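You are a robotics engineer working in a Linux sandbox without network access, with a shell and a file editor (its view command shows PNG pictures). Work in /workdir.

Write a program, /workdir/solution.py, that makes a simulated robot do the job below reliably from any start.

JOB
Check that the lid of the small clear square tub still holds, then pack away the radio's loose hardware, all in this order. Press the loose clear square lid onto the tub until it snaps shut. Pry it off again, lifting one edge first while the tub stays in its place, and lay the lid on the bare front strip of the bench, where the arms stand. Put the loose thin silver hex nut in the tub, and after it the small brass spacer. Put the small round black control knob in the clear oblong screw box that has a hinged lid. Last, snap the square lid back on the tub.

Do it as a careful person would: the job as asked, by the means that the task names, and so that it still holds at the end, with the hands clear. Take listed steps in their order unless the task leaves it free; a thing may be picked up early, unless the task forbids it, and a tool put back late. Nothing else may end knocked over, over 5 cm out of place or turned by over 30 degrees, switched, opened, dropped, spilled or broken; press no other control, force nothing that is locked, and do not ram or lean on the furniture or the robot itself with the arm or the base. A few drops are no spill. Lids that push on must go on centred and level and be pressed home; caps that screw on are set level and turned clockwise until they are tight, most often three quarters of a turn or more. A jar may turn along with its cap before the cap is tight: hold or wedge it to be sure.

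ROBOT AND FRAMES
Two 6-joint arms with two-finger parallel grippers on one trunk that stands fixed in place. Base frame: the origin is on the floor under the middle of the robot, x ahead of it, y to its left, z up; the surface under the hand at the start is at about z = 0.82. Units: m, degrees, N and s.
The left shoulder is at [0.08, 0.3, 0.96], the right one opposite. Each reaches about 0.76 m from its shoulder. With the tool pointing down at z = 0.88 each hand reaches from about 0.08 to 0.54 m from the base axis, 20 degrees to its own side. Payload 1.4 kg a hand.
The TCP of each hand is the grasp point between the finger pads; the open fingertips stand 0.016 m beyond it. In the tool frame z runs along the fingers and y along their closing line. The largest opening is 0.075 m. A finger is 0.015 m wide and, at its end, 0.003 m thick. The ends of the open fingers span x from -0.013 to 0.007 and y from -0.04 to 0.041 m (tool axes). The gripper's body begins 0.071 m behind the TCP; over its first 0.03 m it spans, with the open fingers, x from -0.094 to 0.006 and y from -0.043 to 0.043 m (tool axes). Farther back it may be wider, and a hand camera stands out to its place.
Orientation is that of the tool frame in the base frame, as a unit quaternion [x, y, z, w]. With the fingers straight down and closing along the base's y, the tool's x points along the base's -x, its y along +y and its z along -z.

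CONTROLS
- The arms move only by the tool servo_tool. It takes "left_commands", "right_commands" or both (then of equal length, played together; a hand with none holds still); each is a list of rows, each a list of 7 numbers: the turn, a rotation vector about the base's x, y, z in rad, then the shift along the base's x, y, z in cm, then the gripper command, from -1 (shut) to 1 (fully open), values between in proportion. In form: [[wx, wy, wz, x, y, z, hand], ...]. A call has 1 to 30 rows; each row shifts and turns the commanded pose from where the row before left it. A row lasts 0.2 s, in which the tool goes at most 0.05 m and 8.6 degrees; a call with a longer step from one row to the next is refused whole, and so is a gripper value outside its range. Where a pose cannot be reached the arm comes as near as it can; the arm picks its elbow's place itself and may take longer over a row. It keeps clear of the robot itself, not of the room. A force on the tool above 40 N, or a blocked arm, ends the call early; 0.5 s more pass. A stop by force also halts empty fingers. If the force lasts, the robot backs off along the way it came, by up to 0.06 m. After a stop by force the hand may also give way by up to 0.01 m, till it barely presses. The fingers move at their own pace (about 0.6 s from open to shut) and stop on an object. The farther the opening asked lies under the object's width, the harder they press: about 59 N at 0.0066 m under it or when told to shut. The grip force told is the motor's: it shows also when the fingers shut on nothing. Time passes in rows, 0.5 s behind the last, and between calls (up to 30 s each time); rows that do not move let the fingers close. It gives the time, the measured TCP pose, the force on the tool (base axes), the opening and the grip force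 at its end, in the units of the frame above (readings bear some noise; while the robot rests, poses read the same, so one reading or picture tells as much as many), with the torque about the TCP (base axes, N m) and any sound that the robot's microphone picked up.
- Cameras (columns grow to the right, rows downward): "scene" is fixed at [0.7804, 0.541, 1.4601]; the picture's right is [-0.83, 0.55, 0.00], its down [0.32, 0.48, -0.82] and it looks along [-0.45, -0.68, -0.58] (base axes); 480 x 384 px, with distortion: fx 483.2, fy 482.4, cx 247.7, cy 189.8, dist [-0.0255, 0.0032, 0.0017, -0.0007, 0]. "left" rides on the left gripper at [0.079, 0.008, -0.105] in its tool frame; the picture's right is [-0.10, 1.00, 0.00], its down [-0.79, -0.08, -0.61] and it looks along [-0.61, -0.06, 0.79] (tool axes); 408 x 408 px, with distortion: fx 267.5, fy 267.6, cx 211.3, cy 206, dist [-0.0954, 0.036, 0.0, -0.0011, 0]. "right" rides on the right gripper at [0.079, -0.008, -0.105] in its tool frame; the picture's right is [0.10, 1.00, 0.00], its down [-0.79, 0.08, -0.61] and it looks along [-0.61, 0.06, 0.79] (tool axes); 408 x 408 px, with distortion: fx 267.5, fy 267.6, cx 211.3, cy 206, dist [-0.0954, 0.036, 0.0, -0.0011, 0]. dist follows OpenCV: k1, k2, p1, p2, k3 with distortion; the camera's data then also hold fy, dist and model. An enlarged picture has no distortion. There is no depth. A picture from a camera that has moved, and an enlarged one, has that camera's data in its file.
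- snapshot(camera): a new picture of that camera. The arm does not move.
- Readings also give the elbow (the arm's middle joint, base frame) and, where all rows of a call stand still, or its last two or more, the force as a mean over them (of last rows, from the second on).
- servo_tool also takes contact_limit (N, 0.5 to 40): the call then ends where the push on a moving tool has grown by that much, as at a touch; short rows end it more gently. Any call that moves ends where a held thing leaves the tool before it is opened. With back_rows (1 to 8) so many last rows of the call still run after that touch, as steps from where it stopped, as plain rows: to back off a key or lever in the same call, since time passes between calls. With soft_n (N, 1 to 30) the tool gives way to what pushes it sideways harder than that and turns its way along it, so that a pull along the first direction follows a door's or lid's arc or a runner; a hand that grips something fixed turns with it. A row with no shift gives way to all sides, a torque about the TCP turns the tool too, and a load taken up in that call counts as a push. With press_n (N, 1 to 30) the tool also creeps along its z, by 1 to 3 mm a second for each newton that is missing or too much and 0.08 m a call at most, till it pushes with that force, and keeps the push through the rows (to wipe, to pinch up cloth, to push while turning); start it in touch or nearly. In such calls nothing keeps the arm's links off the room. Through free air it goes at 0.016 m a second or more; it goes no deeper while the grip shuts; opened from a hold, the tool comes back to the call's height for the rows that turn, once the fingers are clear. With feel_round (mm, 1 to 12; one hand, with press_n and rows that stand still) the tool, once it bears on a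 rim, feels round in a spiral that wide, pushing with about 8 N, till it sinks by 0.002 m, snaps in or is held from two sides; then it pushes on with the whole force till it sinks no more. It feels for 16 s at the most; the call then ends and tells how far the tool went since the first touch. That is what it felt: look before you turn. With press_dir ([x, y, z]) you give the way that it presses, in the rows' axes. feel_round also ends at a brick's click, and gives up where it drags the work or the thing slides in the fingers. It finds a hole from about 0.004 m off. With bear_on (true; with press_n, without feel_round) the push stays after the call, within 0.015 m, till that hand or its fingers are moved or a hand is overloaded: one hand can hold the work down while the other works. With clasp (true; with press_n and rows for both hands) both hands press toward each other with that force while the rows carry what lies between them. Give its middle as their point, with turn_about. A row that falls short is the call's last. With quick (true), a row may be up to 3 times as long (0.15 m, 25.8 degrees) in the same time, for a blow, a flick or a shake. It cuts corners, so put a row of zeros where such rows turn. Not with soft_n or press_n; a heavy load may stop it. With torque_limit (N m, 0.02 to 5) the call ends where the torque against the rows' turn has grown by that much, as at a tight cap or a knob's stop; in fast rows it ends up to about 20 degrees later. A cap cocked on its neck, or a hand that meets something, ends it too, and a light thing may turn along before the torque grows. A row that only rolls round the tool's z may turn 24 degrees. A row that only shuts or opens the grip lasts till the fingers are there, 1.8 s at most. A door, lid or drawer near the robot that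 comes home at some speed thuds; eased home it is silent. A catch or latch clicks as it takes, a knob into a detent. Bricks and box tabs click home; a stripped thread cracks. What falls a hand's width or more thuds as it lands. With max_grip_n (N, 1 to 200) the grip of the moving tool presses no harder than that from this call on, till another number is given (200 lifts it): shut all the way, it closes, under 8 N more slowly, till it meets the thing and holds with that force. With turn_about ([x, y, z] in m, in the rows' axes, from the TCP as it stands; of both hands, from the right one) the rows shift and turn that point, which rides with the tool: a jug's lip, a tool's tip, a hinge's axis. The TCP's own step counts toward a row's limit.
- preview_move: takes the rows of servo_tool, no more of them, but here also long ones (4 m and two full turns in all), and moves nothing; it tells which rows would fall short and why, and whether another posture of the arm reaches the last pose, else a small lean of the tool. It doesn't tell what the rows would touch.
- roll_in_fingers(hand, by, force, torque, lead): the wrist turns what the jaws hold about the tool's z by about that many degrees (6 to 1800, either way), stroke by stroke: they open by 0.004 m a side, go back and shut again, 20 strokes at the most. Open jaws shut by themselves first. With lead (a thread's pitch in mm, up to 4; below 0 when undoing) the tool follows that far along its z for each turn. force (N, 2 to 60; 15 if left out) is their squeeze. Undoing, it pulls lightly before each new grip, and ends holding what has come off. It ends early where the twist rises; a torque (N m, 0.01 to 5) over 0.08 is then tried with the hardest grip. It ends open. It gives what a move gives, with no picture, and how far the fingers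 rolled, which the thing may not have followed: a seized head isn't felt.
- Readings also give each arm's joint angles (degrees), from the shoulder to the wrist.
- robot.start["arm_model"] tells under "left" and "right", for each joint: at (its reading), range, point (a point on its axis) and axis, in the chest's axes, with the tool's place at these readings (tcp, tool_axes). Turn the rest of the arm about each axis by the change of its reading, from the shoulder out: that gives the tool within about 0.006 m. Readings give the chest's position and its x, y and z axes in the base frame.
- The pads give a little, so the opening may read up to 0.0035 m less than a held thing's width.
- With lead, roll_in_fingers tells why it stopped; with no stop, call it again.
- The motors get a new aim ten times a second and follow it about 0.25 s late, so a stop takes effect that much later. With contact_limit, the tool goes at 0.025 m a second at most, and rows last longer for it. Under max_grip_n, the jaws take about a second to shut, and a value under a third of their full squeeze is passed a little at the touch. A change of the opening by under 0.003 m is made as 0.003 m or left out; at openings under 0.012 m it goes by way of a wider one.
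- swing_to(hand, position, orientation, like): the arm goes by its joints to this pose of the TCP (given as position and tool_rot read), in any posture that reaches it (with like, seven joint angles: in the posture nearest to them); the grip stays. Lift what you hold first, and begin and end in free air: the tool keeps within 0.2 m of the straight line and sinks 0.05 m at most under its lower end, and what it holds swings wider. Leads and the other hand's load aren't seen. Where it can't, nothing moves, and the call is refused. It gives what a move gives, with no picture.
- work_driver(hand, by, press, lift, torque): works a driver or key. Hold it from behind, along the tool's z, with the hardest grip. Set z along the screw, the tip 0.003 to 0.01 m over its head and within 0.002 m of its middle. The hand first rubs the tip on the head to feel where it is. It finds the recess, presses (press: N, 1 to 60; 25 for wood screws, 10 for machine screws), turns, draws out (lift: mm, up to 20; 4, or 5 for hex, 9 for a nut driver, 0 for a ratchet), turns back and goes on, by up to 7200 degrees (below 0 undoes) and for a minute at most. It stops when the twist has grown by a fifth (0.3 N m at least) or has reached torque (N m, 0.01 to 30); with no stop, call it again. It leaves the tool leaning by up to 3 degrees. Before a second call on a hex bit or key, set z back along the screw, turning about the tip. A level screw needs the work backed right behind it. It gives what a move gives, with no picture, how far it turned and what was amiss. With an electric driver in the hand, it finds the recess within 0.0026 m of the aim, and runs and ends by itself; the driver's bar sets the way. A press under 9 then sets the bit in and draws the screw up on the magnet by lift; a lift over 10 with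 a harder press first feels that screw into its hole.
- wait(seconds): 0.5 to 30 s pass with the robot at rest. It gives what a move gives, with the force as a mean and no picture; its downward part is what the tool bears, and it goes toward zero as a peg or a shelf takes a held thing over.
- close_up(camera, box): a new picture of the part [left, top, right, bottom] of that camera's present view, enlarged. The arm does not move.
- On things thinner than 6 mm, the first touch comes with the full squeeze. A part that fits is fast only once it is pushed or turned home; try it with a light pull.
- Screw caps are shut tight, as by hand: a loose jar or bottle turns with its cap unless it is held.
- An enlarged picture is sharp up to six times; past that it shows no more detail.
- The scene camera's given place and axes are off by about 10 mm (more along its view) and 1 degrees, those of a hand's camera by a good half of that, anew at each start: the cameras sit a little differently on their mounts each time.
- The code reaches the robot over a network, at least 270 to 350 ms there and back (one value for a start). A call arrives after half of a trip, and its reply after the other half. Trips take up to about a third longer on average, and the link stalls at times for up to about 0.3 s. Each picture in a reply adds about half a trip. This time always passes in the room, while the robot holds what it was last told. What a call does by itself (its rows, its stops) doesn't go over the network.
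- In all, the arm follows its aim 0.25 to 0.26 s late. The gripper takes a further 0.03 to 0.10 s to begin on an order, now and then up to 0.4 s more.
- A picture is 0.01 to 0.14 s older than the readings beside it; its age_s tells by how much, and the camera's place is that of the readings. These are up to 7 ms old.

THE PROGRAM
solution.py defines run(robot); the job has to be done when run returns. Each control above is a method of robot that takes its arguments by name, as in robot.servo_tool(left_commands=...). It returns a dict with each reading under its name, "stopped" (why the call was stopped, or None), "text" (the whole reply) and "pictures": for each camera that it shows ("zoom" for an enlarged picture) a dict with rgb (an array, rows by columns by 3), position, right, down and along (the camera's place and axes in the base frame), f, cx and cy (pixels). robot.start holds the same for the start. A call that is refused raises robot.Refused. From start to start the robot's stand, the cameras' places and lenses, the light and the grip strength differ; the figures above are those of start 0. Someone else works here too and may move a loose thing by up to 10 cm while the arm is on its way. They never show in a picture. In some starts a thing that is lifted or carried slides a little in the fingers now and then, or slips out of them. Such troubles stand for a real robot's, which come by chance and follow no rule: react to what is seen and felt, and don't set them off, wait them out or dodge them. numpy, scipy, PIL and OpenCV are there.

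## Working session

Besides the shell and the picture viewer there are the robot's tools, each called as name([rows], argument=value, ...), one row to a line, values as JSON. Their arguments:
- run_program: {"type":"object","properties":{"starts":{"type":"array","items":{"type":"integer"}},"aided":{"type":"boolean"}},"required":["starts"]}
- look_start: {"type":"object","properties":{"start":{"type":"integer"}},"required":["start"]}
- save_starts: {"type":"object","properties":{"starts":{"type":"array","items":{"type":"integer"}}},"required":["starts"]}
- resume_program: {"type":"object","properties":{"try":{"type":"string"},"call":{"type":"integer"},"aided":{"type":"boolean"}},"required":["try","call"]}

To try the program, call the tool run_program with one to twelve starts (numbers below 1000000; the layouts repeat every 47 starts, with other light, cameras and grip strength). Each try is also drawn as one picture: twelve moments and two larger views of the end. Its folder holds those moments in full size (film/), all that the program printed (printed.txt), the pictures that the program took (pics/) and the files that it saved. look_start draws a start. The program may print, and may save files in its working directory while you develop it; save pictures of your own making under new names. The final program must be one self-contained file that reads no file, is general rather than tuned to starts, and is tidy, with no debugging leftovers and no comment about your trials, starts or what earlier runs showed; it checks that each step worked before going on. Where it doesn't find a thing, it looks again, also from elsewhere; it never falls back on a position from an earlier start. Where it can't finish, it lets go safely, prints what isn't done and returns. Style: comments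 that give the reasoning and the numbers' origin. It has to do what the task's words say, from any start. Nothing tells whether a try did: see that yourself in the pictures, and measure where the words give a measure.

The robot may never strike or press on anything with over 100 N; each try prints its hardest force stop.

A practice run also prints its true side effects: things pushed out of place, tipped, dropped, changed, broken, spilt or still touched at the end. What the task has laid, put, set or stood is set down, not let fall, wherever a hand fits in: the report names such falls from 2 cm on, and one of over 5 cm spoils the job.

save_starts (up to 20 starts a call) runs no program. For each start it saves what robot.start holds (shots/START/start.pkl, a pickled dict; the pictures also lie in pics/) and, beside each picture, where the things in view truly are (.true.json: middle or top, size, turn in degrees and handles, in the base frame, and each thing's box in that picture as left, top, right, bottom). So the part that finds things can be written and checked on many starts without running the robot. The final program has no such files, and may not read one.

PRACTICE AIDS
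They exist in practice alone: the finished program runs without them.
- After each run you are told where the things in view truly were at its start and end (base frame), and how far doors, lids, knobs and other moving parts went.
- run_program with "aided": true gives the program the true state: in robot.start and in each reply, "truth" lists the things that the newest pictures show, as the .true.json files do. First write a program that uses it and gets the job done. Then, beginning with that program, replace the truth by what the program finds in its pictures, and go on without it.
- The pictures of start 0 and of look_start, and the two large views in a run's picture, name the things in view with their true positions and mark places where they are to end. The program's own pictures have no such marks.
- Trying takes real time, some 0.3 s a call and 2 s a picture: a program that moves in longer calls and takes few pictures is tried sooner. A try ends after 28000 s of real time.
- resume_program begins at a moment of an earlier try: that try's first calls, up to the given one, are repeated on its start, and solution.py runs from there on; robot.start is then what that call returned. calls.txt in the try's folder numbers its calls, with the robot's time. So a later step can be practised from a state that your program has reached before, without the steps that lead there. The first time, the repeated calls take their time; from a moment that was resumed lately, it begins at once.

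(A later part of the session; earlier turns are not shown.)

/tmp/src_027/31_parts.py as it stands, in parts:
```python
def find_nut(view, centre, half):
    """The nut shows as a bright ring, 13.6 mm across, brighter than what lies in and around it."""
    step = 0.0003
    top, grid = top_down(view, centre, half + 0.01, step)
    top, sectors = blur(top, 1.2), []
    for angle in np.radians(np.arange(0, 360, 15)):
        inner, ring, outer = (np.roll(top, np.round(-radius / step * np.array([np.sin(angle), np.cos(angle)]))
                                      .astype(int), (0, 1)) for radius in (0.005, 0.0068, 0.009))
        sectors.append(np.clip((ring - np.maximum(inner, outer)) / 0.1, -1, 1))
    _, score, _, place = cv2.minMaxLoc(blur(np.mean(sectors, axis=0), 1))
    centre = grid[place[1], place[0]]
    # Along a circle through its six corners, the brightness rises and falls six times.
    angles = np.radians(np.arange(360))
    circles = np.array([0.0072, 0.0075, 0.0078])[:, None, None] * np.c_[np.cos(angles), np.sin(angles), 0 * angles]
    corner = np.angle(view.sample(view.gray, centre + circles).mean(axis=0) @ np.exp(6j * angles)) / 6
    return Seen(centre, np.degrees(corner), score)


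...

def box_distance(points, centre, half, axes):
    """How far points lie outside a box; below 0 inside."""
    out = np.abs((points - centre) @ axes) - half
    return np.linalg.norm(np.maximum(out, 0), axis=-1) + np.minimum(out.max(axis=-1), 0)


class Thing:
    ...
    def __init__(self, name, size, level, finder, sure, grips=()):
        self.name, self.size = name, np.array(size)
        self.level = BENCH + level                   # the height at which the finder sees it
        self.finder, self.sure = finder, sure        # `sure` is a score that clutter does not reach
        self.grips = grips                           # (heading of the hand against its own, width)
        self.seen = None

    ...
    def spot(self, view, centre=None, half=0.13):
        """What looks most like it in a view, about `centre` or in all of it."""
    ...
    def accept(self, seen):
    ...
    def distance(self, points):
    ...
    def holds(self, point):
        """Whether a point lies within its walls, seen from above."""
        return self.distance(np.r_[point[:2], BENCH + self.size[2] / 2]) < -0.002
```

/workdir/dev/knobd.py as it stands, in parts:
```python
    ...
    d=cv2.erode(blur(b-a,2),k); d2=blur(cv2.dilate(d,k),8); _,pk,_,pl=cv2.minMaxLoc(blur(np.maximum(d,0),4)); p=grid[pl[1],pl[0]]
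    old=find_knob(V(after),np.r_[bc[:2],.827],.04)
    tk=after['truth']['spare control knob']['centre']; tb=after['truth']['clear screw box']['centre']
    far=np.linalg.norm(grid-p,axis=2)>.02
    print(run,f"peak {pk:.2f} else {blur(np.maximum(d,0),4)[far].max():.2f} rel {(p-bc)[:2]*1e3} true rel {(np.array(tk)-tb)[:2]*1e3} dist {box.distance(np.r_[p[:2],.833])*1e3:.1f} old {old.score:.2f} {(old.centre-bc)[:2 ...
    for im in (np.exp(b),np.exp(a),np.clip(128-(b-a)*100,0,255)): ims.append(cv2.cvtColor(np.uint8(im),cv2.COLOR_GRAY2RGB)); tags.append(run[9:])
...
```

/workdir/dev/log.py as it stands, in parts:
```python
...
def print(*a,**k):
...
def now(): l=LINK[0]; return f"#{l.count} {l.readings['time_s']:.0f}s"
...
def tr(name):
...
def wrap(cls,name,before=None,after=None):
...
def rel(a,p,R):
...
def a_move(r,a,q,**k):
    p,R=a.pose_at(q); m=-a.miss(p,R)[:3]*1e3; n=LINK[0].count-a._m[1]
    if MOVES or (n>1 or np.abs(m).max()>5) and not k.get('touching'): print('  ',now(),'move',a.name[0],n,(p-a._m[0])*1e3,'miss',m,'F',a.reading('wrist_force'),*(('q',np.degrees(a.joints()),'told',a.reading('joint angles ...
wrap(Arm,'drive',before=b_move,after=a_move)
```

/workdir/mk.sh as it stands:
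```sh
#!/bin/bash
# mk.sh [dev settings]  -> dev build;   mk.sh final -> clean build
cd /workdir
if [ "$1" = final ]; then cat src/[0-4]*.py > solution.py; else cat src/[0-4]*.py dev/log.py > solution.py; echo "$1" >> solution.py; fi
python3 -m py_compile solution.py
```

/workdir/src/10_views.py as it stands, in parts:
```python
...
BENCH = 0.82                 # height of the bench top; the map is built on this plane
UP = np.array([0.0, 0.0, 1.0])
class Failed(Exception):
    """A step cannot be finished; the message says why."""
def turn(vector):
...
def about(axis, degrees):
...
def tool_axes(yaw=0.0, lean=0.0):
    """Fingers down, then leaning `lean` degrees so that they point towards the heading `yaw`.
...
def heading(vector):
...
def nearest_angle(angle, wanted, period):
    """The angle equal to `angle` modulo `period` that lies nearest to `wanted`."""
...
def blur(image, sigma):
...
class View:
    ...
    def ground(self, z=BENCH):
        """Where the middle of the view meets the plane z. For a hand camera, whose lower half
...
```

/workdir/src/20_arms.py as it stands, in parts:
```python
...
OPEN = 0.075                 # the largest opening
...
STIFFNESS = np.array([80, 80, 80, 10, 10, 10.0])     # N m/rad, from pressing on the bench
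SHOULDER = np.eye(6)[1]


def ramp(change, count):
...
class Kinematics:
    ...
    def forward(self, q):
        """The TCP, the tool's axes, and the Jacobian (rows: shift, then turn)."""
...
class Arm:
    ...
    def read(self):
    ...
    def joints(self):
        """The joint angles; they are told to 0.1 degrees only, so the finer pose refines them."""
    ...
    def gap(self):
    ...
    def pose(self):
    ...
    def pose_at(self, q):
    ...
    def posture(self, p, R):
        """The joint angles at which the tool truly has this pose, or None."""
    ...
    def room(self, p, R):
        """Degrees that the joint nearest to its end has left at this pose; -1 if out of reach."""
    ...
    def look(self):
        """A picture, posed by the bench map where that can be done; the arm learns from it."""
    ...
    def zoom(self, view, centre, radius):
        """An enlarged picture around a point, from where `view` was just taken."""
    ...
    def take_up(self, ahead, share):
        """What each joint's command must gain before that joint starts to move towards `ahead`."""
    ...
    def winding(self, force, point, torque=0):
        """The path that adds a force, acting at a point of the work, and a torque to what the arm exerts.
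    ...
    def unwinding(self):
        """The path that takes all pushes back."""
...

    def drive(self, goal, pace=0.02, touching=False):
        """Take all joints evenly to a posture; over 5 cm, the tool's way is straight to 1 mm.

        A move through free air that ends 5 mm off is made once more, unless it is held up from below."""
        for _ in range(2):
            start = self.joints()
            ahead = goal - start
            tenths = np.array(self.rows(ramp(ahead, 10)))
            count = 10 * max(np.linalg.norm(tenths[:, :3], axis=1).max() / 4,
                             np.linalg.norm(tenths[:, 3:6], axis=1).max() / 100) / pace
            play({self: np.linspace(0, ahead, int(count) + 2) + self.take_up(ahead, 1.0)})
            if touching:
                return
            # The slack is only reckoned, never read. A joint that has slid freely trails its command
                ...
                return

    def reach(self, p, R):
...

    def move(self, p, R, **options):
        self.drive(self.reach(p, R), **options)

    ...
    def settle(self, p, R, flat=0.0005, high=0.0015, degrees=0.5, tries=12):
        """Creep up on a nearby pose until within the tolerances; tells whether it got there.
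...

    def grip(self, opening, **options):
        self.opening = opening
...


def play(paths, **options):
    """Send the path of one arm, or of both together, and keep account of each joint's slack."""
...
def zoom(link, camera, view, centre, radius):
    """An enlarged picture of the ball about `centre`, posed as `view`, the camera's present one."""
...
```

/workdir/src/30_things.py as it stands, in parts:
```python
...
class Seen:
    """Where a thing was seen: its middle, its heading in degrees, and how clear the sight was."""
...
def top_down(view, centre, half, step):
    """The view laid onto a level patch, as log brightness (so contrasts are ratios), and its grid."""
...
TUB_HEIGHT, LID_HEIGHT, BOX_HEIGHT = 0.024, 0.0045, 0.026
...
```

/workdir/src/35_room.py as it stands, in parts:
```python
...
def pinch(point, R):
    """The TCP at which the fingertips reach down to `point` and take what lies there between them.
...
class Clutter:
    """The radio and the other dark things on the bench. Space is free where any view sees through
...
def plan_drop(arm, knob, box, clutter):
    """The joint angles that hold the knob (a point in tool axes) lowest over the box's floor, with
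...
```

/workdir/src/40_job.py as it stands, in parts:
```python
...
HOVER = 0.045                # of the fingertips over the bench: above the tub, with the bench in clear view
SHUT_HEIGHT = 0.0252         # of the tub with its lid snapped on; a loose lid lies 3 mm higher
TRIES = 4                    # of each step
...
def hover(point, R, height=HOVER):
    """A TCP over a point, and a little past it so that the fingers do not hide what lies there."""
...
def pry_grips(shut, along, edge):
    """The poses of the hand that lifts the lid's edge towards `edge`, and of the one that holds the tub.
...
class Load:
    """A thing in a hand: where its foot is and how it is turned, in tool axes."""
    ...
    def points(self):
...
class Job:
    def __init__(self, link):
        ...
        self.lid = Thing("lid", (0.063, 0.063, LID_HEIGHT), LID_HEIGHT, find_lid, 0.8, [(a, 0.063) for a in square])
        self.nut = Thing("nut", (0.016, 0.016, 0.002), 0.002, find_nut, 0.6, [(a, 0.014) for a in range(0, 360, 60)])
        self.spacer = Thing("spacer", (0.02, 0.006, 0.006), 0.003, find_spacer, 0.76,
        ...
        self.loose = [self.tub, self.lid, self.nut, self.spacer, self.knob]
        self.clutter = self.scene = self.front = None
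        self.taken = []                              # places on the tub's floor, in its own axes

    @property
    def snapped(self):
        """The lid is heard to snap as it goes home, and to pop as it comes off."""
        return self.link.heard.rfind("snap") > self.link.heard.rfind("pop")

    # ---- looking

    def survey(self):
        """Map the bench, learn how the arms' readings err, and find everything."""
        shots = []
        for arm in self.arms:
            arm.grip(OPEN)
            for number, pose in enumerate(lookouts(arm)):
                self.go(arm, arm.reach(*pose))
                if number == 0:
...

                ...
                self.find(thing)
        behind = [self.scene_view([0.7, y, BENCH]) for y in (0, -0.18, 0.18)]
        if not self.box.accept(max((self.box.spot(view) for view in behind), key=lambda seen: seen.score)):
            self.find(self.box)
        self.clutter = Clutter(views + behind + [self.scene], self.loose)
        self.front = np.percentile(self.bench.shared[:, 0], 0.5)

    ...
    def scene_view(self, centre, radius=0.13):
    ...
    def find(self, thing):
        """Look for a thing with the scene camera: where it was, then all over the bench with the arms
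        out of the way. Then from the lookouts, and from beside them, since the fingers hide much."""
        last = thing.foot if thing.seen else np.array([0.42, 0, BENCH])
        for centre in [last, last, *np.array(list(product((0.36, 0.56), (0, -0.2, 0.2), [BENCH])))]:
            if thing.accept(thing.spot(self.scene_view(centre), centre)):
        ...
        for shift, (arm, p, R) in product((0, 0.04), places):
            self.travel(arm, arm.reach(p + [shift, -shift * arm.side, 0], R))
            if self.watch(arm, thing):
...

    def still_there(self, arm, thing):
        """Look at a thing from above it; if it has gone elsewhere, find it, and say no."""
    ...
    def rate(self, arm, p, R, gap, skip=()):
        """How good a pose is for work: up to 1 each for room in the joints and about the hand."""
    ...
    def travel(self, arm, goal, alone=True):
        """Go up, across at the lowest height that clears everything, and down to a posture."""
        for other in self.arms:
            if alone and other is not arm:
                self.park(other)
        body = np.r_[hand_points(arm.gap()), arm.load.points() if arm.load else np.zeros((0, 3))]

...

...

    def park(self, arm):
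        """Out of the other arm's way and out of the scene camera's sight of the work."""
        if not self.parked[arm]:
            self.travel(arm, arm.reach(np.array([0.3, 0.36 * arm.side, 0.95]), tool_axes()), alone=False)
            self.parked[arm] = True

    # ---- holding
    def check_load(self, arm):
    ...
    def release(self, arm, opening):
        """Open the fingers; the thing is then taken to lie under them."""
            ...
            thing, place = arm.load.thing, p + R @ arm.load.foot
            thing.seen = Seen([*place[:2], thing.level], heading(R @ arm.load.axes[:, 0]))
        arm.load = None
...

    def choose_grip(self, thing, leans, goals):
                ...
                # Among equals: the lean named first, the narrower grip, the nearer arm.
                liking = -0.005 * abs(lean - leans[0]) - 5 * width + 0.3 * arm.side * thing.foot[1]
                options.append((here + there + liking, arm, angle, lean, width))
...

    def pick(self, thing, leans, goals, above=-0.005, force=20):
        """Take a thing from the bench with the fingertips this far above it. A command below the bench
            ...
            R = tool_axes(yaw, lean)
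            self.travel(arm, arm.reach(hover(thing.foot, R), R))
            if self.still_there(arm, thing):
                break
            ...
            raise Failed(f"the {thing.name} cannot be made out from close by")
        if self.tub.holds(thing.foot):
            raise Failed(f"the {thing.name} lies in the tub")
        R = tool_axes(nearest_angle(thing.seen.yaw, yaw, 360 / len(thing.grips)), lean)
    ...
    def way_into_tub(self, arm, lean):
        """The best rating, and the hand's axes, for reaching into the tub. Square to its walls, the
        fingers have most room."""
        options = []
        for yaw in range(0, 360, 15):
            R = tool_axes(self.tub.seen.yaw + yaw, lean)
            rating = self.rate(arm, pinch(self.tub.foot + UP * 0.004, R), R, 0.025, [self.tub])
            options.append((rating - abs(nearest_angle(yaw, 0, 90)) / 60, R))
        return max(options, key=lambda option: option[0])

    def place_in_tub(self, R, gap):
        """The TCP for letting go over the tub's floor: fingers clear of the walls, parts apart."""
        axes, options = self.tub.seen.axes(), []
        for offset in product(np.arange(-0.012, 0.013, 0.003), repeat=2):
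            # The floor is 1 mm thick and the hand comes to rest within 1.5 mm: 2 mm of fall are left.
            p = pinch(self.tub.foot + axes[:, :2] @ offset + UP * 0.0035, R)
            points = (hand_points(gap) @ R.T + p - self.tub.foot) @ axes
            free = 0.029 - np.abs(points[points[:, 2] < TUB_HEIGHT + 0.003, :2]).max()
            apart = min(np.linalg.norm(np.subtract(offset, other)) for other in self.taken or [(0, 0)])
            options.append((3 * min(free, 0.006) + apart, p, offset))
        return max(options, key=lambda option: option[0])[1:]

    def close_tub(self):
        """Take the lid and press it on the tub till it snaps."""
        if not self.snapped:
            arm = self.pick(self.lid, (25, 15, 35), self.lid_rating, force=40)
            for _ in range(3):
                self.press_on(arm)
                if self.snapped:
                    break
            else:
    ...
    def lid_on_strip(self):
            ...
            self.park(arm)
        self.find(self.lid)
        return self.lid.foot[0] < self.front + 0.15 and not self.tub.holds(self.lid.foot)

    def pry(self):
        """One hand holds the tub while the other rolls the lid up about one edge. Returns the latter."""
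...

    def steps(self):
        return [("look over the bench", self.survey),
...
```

View /workdir/m0.png

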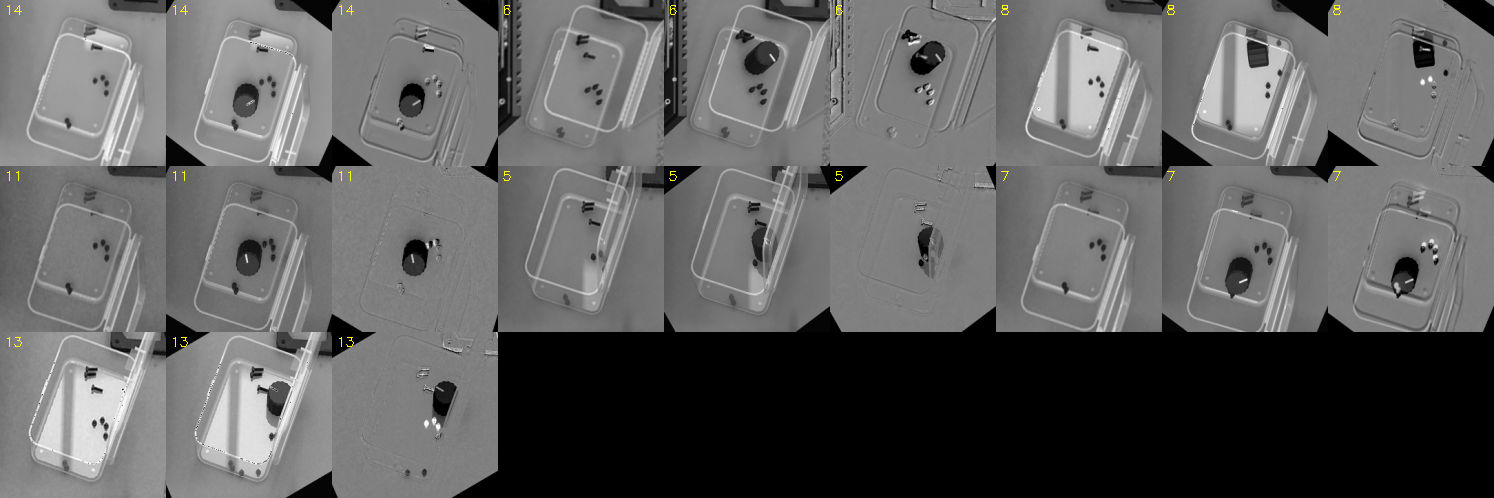

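```bash
cd /workdir; cp -r src /tmp/src_030; python3 - <<'E'
def sub(f,a,b):
    s=open('src/'+f).read(); assert s.count(a)==1,(f,a,s.count(a)); open('src/'+f,'w').write(s.replace(a,b))
# nut finder
sub('31_parts.py','''    """The nut shows as a bright ring, 13.6 mm across, brighter than what lies in and around it."""
    step = 0.0003
    top, grid = top_down(view, centre, half + 0.01, step)
    top, sectors = blur(top, 1.2), []
    for angle in np.radians(np.arange(0, 360, 15)):
        inner, ring, outer = (np.roll(top, np.round(-radius / step * np.array([np.sin(angle), np.cos(angle)]))
                                      .astype(int), (0, 1)) for radius in (0.005, 0.0068, 0.009))
        sectors.append(np.clip((ring - np.maximum(inner, outer)) / 0.1, -1, 1))
''','''    """The nut shows as a bright ring, 13.4 mm across. Inside and outside of it, either the bench
    is darker or, on the tub's pale floor, the nut's own edge."""
    step = 0.0003
    top, grid = top_down(view, centre, half + 0.01, step)
    top, sectors = blur(top, 0.8), []
    for angle in np.radians(np.arange(0, 360, 15)):
        hole, bore, ring, edge, around = (
            np.roll(top, np.round(-radius / step * np.array([np.sin(angle), np.cos(angle)])).astype(int), (0, 1))
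            for radius in (0.005, 0.0057, 0.0067, 0.0078, 0.009))
        beside = np.maximum(np.minimum(hole, bore), np.minimum(edge, around))
        sectors.append(np.clip((ring - beside - 0.02) / 0.06, -1, 1))
''')
sub('31_parts.py','''def box_distance(''','''def find_newcomer(before, after, centre, half):
    """Where a dark thing, over 6 mm thick, has turned up between two pictures of a fixed camera."""
    (old, grid), (new, _) = (top_down(view, centre, half, 0.0005) for view in (before, after))
    darker = (blur(old - new, 2) > 0.2) & (cv2.erode(new, np.ones((9, 9))) > np.log(6))
    darker = cv2.morphologyEx(np.uint8(darker), cv2.MORPH_OPEN, np.ones((13, 13))) > 0
    # The knob covers 300 square mm; a third of it may be all that shows past the box's open lid.
    return Seen(np.median(grid[darker], axis=0), score=1) if darker.sum() > 400 else Seen(centre)


def box_distance(''')
sub('31_parts.py','''        self.level = BENCH + level                   # the height at which the finder sees it
''','''        self.base, self.sight = BENCH, level         # what it stands on, and how far over that the finder sees it
''')
sub('31_parts.py','''    @property
    def foot(self):
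        return np.r_[self.seen.centre[:2], BENCH]
''','''    @property
    def level(self):
        return self.base + self.sight

    @property
    def foot(self):
        return np.r_[self.seen.centre[:2], self.base]
''')
sub('31_parts.py','''np.r_[point[:2], BENCH + self.size[2] / 2]''','''np.r_[point[:2], self.base + self.size[2] / 2]''')
# arms
sub('20_arms.py','''    def move(self, p, R, **options):''','''    def reach_towards(self, p, R):
        """For looking: the posture for this pose, drawn in by up to 0.1 m if the arm would be stretched."""
        inward = (self.chain.points[0] - p) * [1, 1, 0]
        for back in np.arange(0, 0.1, 0.02):
            goal = self.posture(p + inward * back / np.linalg.norm(inward), R)
            if goal is not None and goal[2] > np.radians(30):
                return goal
        return self.reach(p + inward * 0.1 / np.linalg.norm(inward), R)

    def move(self, p, R, **options):''')
sub('20_arms.py','''    def grip(self, opening, **options):''','''    def sink(self, goal):
        """Lower the outstretched arm to a posture's height, by the shoulder, steering by the first joint.

        Out here friction holds the shoulder back by a degree, which is 12 mm at the hand, so it is only
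        ever moved on. With 3 degrees of slack, the hand bears on something."""
        for _ in range(10):
            miss = self.pose_at(goal)[0] - self.pose()[0]
            if miss[2] > -0.003 or self.slack[1] > np.radians(3):
                return
            ahead = np.r_[np.linalg.lstsq(self.chain.forward(self.joints())[2][:3, :2], miss, rcond=None)[0], np.zeros(4)]
            play({self: ramp(ahead * 0.6 + self.take_up(ahead, 0.6), 3)})

    def grip(self, opening, **options):''')
# job
sub('40_job.py','find_nut, 0.6,','find_nut, 0.55,')
sub('40_job.py','self.clutter = self.scene = self.front = None','self.clutter = self.scene = self.behind = self.front = None')
sub('40_job.py','''        behind = [self.scene_view([0.7, y, BENCH]) for y in (0, -0.18, 0.18)]
        if not self.box.accept(max((self.box.spot(view) for view in behind), key=lambda seen: seen.score)):
            self.find(self.box)
        self.clutter = Clutter(views + behind + [self.scene], self.loose)''','''        self.behind = [self.scene_view([0.7, y, BENCH]) for y in (0, -0.18, 0.18)]
        if not self.box.accept(max((self.box.spot(view) for view in self.behind), key=lambda seen: seen.score)):
            self.find(self.box)
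        self.clutter = Clutter(views + self.behind + [self.scene], self.loose)''')
sub('40_job.py','''        last = thing.foot if thing.seen else np.array([0.42, 0, BENCH])
''','''        if thing is self.lid and self.tub.seen:      # it may have been left lying loose on the tub
            self.park(*self.arms)
            on_tub = self.shut.spot(self.scene_view(self.tub.foot), self.tub.foot, 0.02).score > self.shut.sure
            thing.base = BENCH + on_tub * (TUB_HEIGHT - 0.002)
        last = thing.foot if thing.seen else np.array([0.42, 0, BENCH])
''')
sub('40_job.py','''                return
            for arm in self.arms:
                self.park(arm)
''','''                return
            self.park(*self.arms)
''')
sub('40_job.py','''self.travel(arm, arm.reach(p + [shift, -shift * arm.side, 0], R))''','''self.travel(arm, arm.reach_towards(p + [shift, -shift * arm.side, 0], R))''')
sub('40_job.py','''    def park(self, arm):
        """Out of the other arm's way and out of the scene camera's sight of the work."""
        if not self.parked[arm]:
            self.travel(arm, arm.reach(np.array([0.3, 0.36 * arm.side, 0.95]), tool_axes()), alone=False)
            self.parked[arm] = True
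''','''    def park(self, *arms):
        """Out of the other arm's way and out of the scene camera's sight of the work."""
        for arm in arms:
            if not self.parked[arm]:
                self.travel(arm, arm.reach(np.array([0.3, 0.36 * arm.side, 0.95]), tool_axes()), alone=False)
                self.parked[arm] = True
''')
sub('40_job.py','''        for other in self.arms:
            if alone and other is not arm:
                self.park(other)
''','''        if alone:
            self.park(*(other for other in self.arms if other is not arm))
''')
sub('40_job.py','''            thing.seen = Seen([*place[:2], thing.level],''','''            thing.base = BENCH
            thing.seen = Seen([*place[:2], thing.level],''')
sub('40_job.py','''liking = -0.005 * abs(lean - leans[0])''','''liking = -0.012 * abs(lean - leans[0])''')
sub('40_job.py','''        if self.tub.holds(thing.foot):
            raise Failed(f"the {thing.name} lies in the tub")''','''        if thing is not self.lid and self.tub.holds(thing.foot):
            raise Failed(f"the {thing.name} lies in the tub")''')
sub('40_job.py','''            self.travel(arm, arm.reach(hover(thing.foot, R), R))
            if self.still_there(arm, thing):''','''            self.travel(arm, arm.reach(hover(thing.foot, R), R))
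            if self.still_there(arm, thing):''')
sub('40_job.py','''        for arm in self.arms:
            self.park(arm)
        self.find(self.lid)
''','''        self.find(self.lid)
''')
sub('40_job.py','''        """The best rating, and the hand's axes, for reaching into the tub. Square to its walls, the
        fingers have most room."""
        options = []
        for yaw in range(0, 360, 15):
            R = tool_axes(self.tub.seen.yaw + yaw, lean)
            rating = self.rate(arm, pinch(self.tub.foot + UP * 0.004, R), R, 0.025, [self.tub])
            options.append((rating - abs(nearest_angle(yaw, 0, 90)) / 60, R))
        return max(options, key=lambda option: option[0])
''','''        """The best rating, and the hand's axes, for reaching into the tub. Square to its walls, the
        fingers have most room. More lean gives more reach; 20 degrees more dip a part's end by 3 mm."""
        options = []
        for yaw, more in product(range(0, 360, 15), (0, 10, 20)):
            R = tool_axes(self.tub.seen.yaw + yaw, lean + more)
            rating = self.rate(arm, pinch(self.tub.foot + UP * 0.004, R), R, 0.025, [self.tub])
            options.append((rating - abs(nearest_angle(yaw, 0, 90)) / 60 - more / 200, R))
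        return max(options, key=lambda option: option[0])

    def over_tub(self, arm, lean):
        """Bring a hand over the tub, wherever that now stands. Returns the hand's axes."""
        for _ in range(TRIES):
            R = self.way_into_tub(arm, lean)[1]
            self.travel(arm, arm.reach(hover(self.tub.foot, R), R))
            if self.still_there(arm, self.tub):
                return R
        raise Failed("the tub cannot be made out from close by")

    def seen_in_tub(self, arm, part, lean):
        """Look for a part in the tub, and if it is not there, elsewhere. Tells whether it is in the tub."""
        arm.grip(OPEN)
        self.over_tub(arm, lean)
        seen = part.spot(arm.zoom(arm.look(), self.tub.foot, 0.04), self.tub.foot, 0.025)
        if seen.score > 0.75 * part.sure:            # there is no clutter in there to mistake for it
            part.seen = seen
        else:
            self.find(part)
        return self.tub.holds(part.foot)
''')
s=open('src/40_job.py').read()
a=s.index('    def pry(self):'); b=s.index('    def steps(self):')
new='''    def plan_pry(self):
        """Which hand lifts and which holds, the heading from the holder to the lifter, and the side of it
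        on which the lid's edge rises."""
        options = []
        for yaw, side, arms in product(nearest_angle(self.shut.seen.yaw, 90, 90) + np.array([0, 180]), (-1, 1),
                                       (self.arms, self.arms[::-1])):
            along, edge = self.pry_axes(yaw, side)
            grips = pry_grips(self.shut, along, edge)
            score = min(self.rate(arm, *pose, OPEN, [self.tub, self.lid]) for arm, pose in zip(arms, grips))
            score += 0.05 * arms[0].side + 0.02 * self.swing_angle(arms[0], *grips[0], edge)
            options.append((score, *arms, yaw, side))
        best = max(options, key=lambda option: option[0])
        if best[0] == -np.inf:
            raise Failed("the two hands cannot both reach the tub")
        return best[1:]

    def pry_axes(self, yaw, side):
        along, edge, _ = about("z", nearest_angle(self.shut.seen.yaw, yaw, 90)).T
        return along, edge * side

    def swung(self, p, R, edge, degrees, rise):
        """The lifter's pose with the lid swung up about its far edge, and risen along its own normal."""
        hinge, spin = self.shut.foot + UP * TUB_HEIGHT - edge * 0.03, turn(np.cross(edge, UP) * np.radians(degrees))
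        return hinge + spin @ (p - hinge + UP * rise), spin @ R

    def swing_angle(self, lifter, p, R, edge):
        """How far the lid can be swung up: 18 degrees, or less where the arm's reach ends before."""
        return next((degrees for degrees in (18, 14, 10, 6, 3)
                     if lifter.room(*self.swung(p, R, edge, degrees, 0.028)) > 10), 0)

    def take_hold(self, lifter, holder, yaw, side):
        """Close one hand on the lid and the other on the tub."""
        poses = []
        for number, arm in enumerate((lifter, holder)):
            # Leaning as for its grip, a hand's camera would look along the bench, not at it.
            p, R = pry_grips(self.shut, *self.pry_axes(yaw, side))[number]
            ahead = np.cross(R[:, 1], UP)
            self.travel(arm, arm.reach_towards(p + UP * 0.055 - ahead * 0.005, tool_axes(heading(ahead), 25)),
                        alone=arm is lifter)
            there = self.still_there(arm, self.shut)
            self.tub.seen = Seen(self.shut.foot + UP * TUB_HEIGHT, self.shut.seen.yaw)
            if not there:
                raise Failed("the tub has been moved")
            # Each hand goes by its own sight of the lid, and waits where the other has room to look.
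            p, R = pry_grips(self.shut, *self.pry_axes(yaw, side))[number]
            poses.append((p, R))
            arm.drive(arm.reach_towards(p + UP * 0.05 - ahead * (0.06 if arm is lifter else 0.03), R))
            arm.look()
        for arm, (p, R) in zip((lifter, holder), poses):
            arm.move(p - R[:, 2] * 0.025, R)
            arm.move(p, R, pace=0.008)
            arm.settle(p, R, flat=0.001, high=0.001, degrees=1)
        # The lifter shuts first: the holder's slanted grip would tip a tub that stands free.
        lifter.grip(0.0, max_grip_n=200)
        holder.grip(0.0, max_grip_n=35)
        if min(lifter.gap(), holder.gap()) < 0.055:
            raise Failed("the fingers have not caught the tub")

    def pry(self):
        """One hand holds the tub while the other rolls the lid up about one edge. Returns the latter."""
        lifter, holder, yaw, side = self.plan_pry()
        self.take_hold(lifter, holder, yaw, side)
        load = Load(self.lid, lifter, self.shut.foot + UP * (SHUT_HEIGHT - LID_HEIGHT), self.shut.seen.axes())
        edge = self.pry_axes(yaw, side)[1]
        rim, axis = self.shut.foot + UP * TUB_HEIGHT + edge * 0.03, np.cross(edge, UP)
        # Equal and opposite twists leave the tub where it is. The lid lets go at about 1.2 N m;
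        # if it has not at 1.4, its edge is pulled as well.
        for step in range(10):
            pull, twist = (UP * 3, axis * 0.05) if step > 6 else (UP * 0, axis * 0.2)
            with suppress(Failed):                   # the robot may end the call, as blocked, just as the lid pops
                play({holder: holder.winding(-pull, rim, -twist), lifter: lifter.winding(pull, rim, twist)})
            if not self.snapped:
                break
            if min(lifter.gap(), holder.gap()) < 0.057:
                raise Failed("the fingers have slid off the tub")
        else:
            raise Failed("the lid does not come off")
        lifter.load = load
        # While both unwind, the lid swings up about the edge that is still on the rim.
        p, R = lifter.pose()
        angle = self.swing_angle(lifter, p, R, edge)
        swing = [lifter.reach(*self.swung(p, R, edge, angle * share, 0.003 * share)) - lifter.joints()
                 for share in ramp(1, 6)]
        play({holder: holder.unwinding(), lifter: lifter.unwinding() + swing})
        # The holder's upper pad leans over that edge, so it leaves first. Then the lid rises along
        # its own normal, which takes its skirt and the finger beside it away from the wall.
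        holder.grip(OPEN)
        here, axes = holder.pose()
        holder.move(here - axes[:, 2] * 0.04, axes, pace=0.01)
        lifter.move(*self.swung(p, R, edge, angle, 0.028), pace=0.007)
        return lifter

    def pack(self, part):
        """Put a small part on the tub's floor."""
        # One that has slipped out of the fingers near the tub may be in it already.
        nearer = self.arms[0] if self.tub.foot[1] > 0 else self.arms[1]
        if self.tub.distance(part.foot) > 0.02 or not self.seen_in_tub(nearer, part, 20):
            arm = self.pick(part, (10, 0, 20, 30, 40), lambda arm, lean: self.way_into_tub(arm, lean)[0])
            lean, opening = np.degrees(np.arccos(-arm.pose()[1][2, 2])), max(arm.gap() + 0.007, 0.013)
            R = self.over_tub(arm, lean)
            p = self.place_in_tub(R, opening)
            arm.move(p + UP * 0.03, R)
            arm.settle(p + UP * 0.03, R, flat=0.002, high=0.004, degrees=2)
            arm.move(p, R, pace=0.006, touching=True)
            arm.settle(p, R, flat=0.003, high=0.002, degrees=2, tries=3)
            self.check_load(arm)
            self.release(arm, opening)
            arm.move(p + UP * HOVER, R, pace=0.01)
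            if not self.seen_in_tub(arm, part, lean):
                raise Failed(f"the {part.name} has not landed in the tub")
        self.taken.append(((part.foot - self.tub.foot) @ self.tub.seen.axes())[:2])
        self.loose.remove(part)

    def knob_in_box(self):
        """Look whether the knob lies in the screw box; if not, find it."""
        self.park(*self.arms)
        place = self.box.foot + UP * 0.009
        before = min(self.behind, key=lambda view: np.linalg.norm(view.ground() - place))
        seen = find_newcomer(before, self.scene_view(place, 0.07), place, 0.05)
        if not (self.box.holds(seen.centre) and self.knob.accept(seen)):
            self.find(self.knob)
        return self.box.holds(self.knob.foot)

    def pack_knob(self):
        """Put the knob in the screw box, from as low as the hand can get."""
        knob, box = self.knob, self.box
        if box.distance(knob.foot) > 0.03 or not self.knob_in_box():
            # Held by its upper part, it stands out beyond the tips, which adds to the reach.
            arm = self.pick(knob, (25, 15, 35, 45), lambda arm, lean: -20 * np.linalg.norm(box.foot - arm.chain.points[0]),
                            above=0.004)
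            for _ in range(TRIES):
                goal, fall = plan_drop(arm, arm.load.foot + arm.load.axes[:, 2] * 0.007, box, self.clutter)
                if fall > 0.048:
                    raise Failed("the screw box is out of reach")
                # A long move may end 3 mm too far out, where the robot's own solver goes astray. So the
                # elbow stays bent till the hand is 0.11 m over its goal.
                self.travel(arm, goal - SHOULDER * np.radians(9) + BEND * np.radians(16))
                before = box.foot
                self.find(box)
                if np.linalg.norm(box.foot - before) < 0.005:
                    break
            else:
                raise Failed("the screw box does not stay in its place")
            arm.drive(goal - SHOULDER * np.radians(7), pace=0.008, touching=True)
            arm.drive(goal - SHOULDER * np.radians(2), pace=0.008, touching=True)
            arm.sink(goal)
            self.check_load(arm)
            if arm.pose()[0][2] - arm.pose_at(goal)[0][2] + fall > 0.05:
                raise Failed("the hand does not get low enough over the screw box")
            self.release(arm, 0.027)
            arm.drive(arm.joints() - SHOULDER * np.radians(9) + BEND * np.radians(6), pace=0.01, touching=True)
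            if not self.knob_in_box():
                raise Failed("the knob has not landed in the screw box")
        self.loose.remove(knob)

'''
open('src/40_job.py','w').write(s[:a]+new+s[b:])
sub('40_job.py','''            options.append((3 * min(free, 0.006) + apart, p, offset))
        return max(options, key=lambda option: option[0])[1:]''','''            options.append((3 * min(free, 0.006) + apart, p))
        return max(options, key=lambda option: option[0])[1]''')
sub('20_arms.py','''SHOULDER = np.eye(6)[1]
''','''SHOULDER = np.eye(6)[1]
BEND = np.array([0, -0.5, 1, -0.5, 0, 0])            # bends the elbow and draws the hand straight in
''')
E
./mk.sh ""; python3 - <<'E'
src=open('/workdir/dev/knobd.py').read()
src=src.replace("    old=find_knob","    nw=find_newcomer(V(before),V(after),c,.05); print('   new',nw.score,(nw.centre-bc)[:2]*1e3,box.distance(np.r_[nw.centre[:2],.833])*1e3)\n    old=find_knob").replace('print(run,f"peak {pk:.2f} else {blur(np.maximum(d,0),4)[far].max():.2f} rel {(p-bc)[:2]*1e3}','print(run,f"')
exec(src)
E
```

```text
   new 1 [-2.5 10.5] -13.0
030_start14  true rel [-1. 11.] dist 36.7 old 0.94 [-2.39 13.47]
   new 1 [  9. -17.] -13.0
030_start6  true rel [ 13. -17.] dist -13.0 old 0.93 [ 11.63 -19.13]
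   new 1 [  9.5 -23.5] -13.0
030_start8  true rel [ 10. -24.] dist 31.2 old 0.76 [  9.29 -20.41]
   new 1 [0.  5.5] -13.0
030_start11  true rel [1. 7.] dist 36.4 old 0.93 [-0.04  7.53]
   new 1 [ 9.5 -0.5] -13.0
029_start5  true rel [15. -1.] dist 46.3 old 0.51 [ 7.8  -5.77]
   new 1 [-3.5 16. ] -13.0
029_start7  true rel [-2. 16.] dist 36.6 old 0.87 [-5.13 22.32]
   new 1 [ 20.5 -11.5] -13.0
030_start13  true rel [ 23. -12.] dist 39.1 old 0.66 [ 31.09 -57.91]
```

```bash
cd /workdir; sed -i 's/touching=True/once=True/g; s/touching=False/once=False/; s/if touching:/if once:/' src/*.py; sed -i "s/k.get('touching')/k.get('once')/" dev/log.py; python3 - <<'E'
s=open('/workdir/src/20_arms.py').read()
s=s.replace('''        A move through free air that ends 5 mm off is made once more, unless it is held up from below."""''','''        A move that ends 5 mm off is made once more, unless it is held up from below or `once` is set,
        as for one that may end in touch."""''')
open('/workdir/src/20_arms.py','w').write(s)
s=open('/workdir/dev/log.py').read()
s+='''wrap(Arm,'sink',after=lambda r,a,q:print('  ',now(),'sink',rel(a,*a.pose_at(q)),'q',np.degrees(a.joints()),'slack',np.degrees(a.slack)))
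wrap(Job,'seen_in_tub',after=lambda r,j,a,p,l:print('  ',now(),'in tub',p.name,r,f"{p.seen.score:.2f}",p.foot*1e3,tr(p.name)))
wrap(Job,'swing_angle',after=lambda r,j,a,*k:a.load and print('  ',now(),'swing',r))
'''
open('/workdir/dev/log.py','w').write(s)
E
./mk.sh ""
```

```text
(no output)
```

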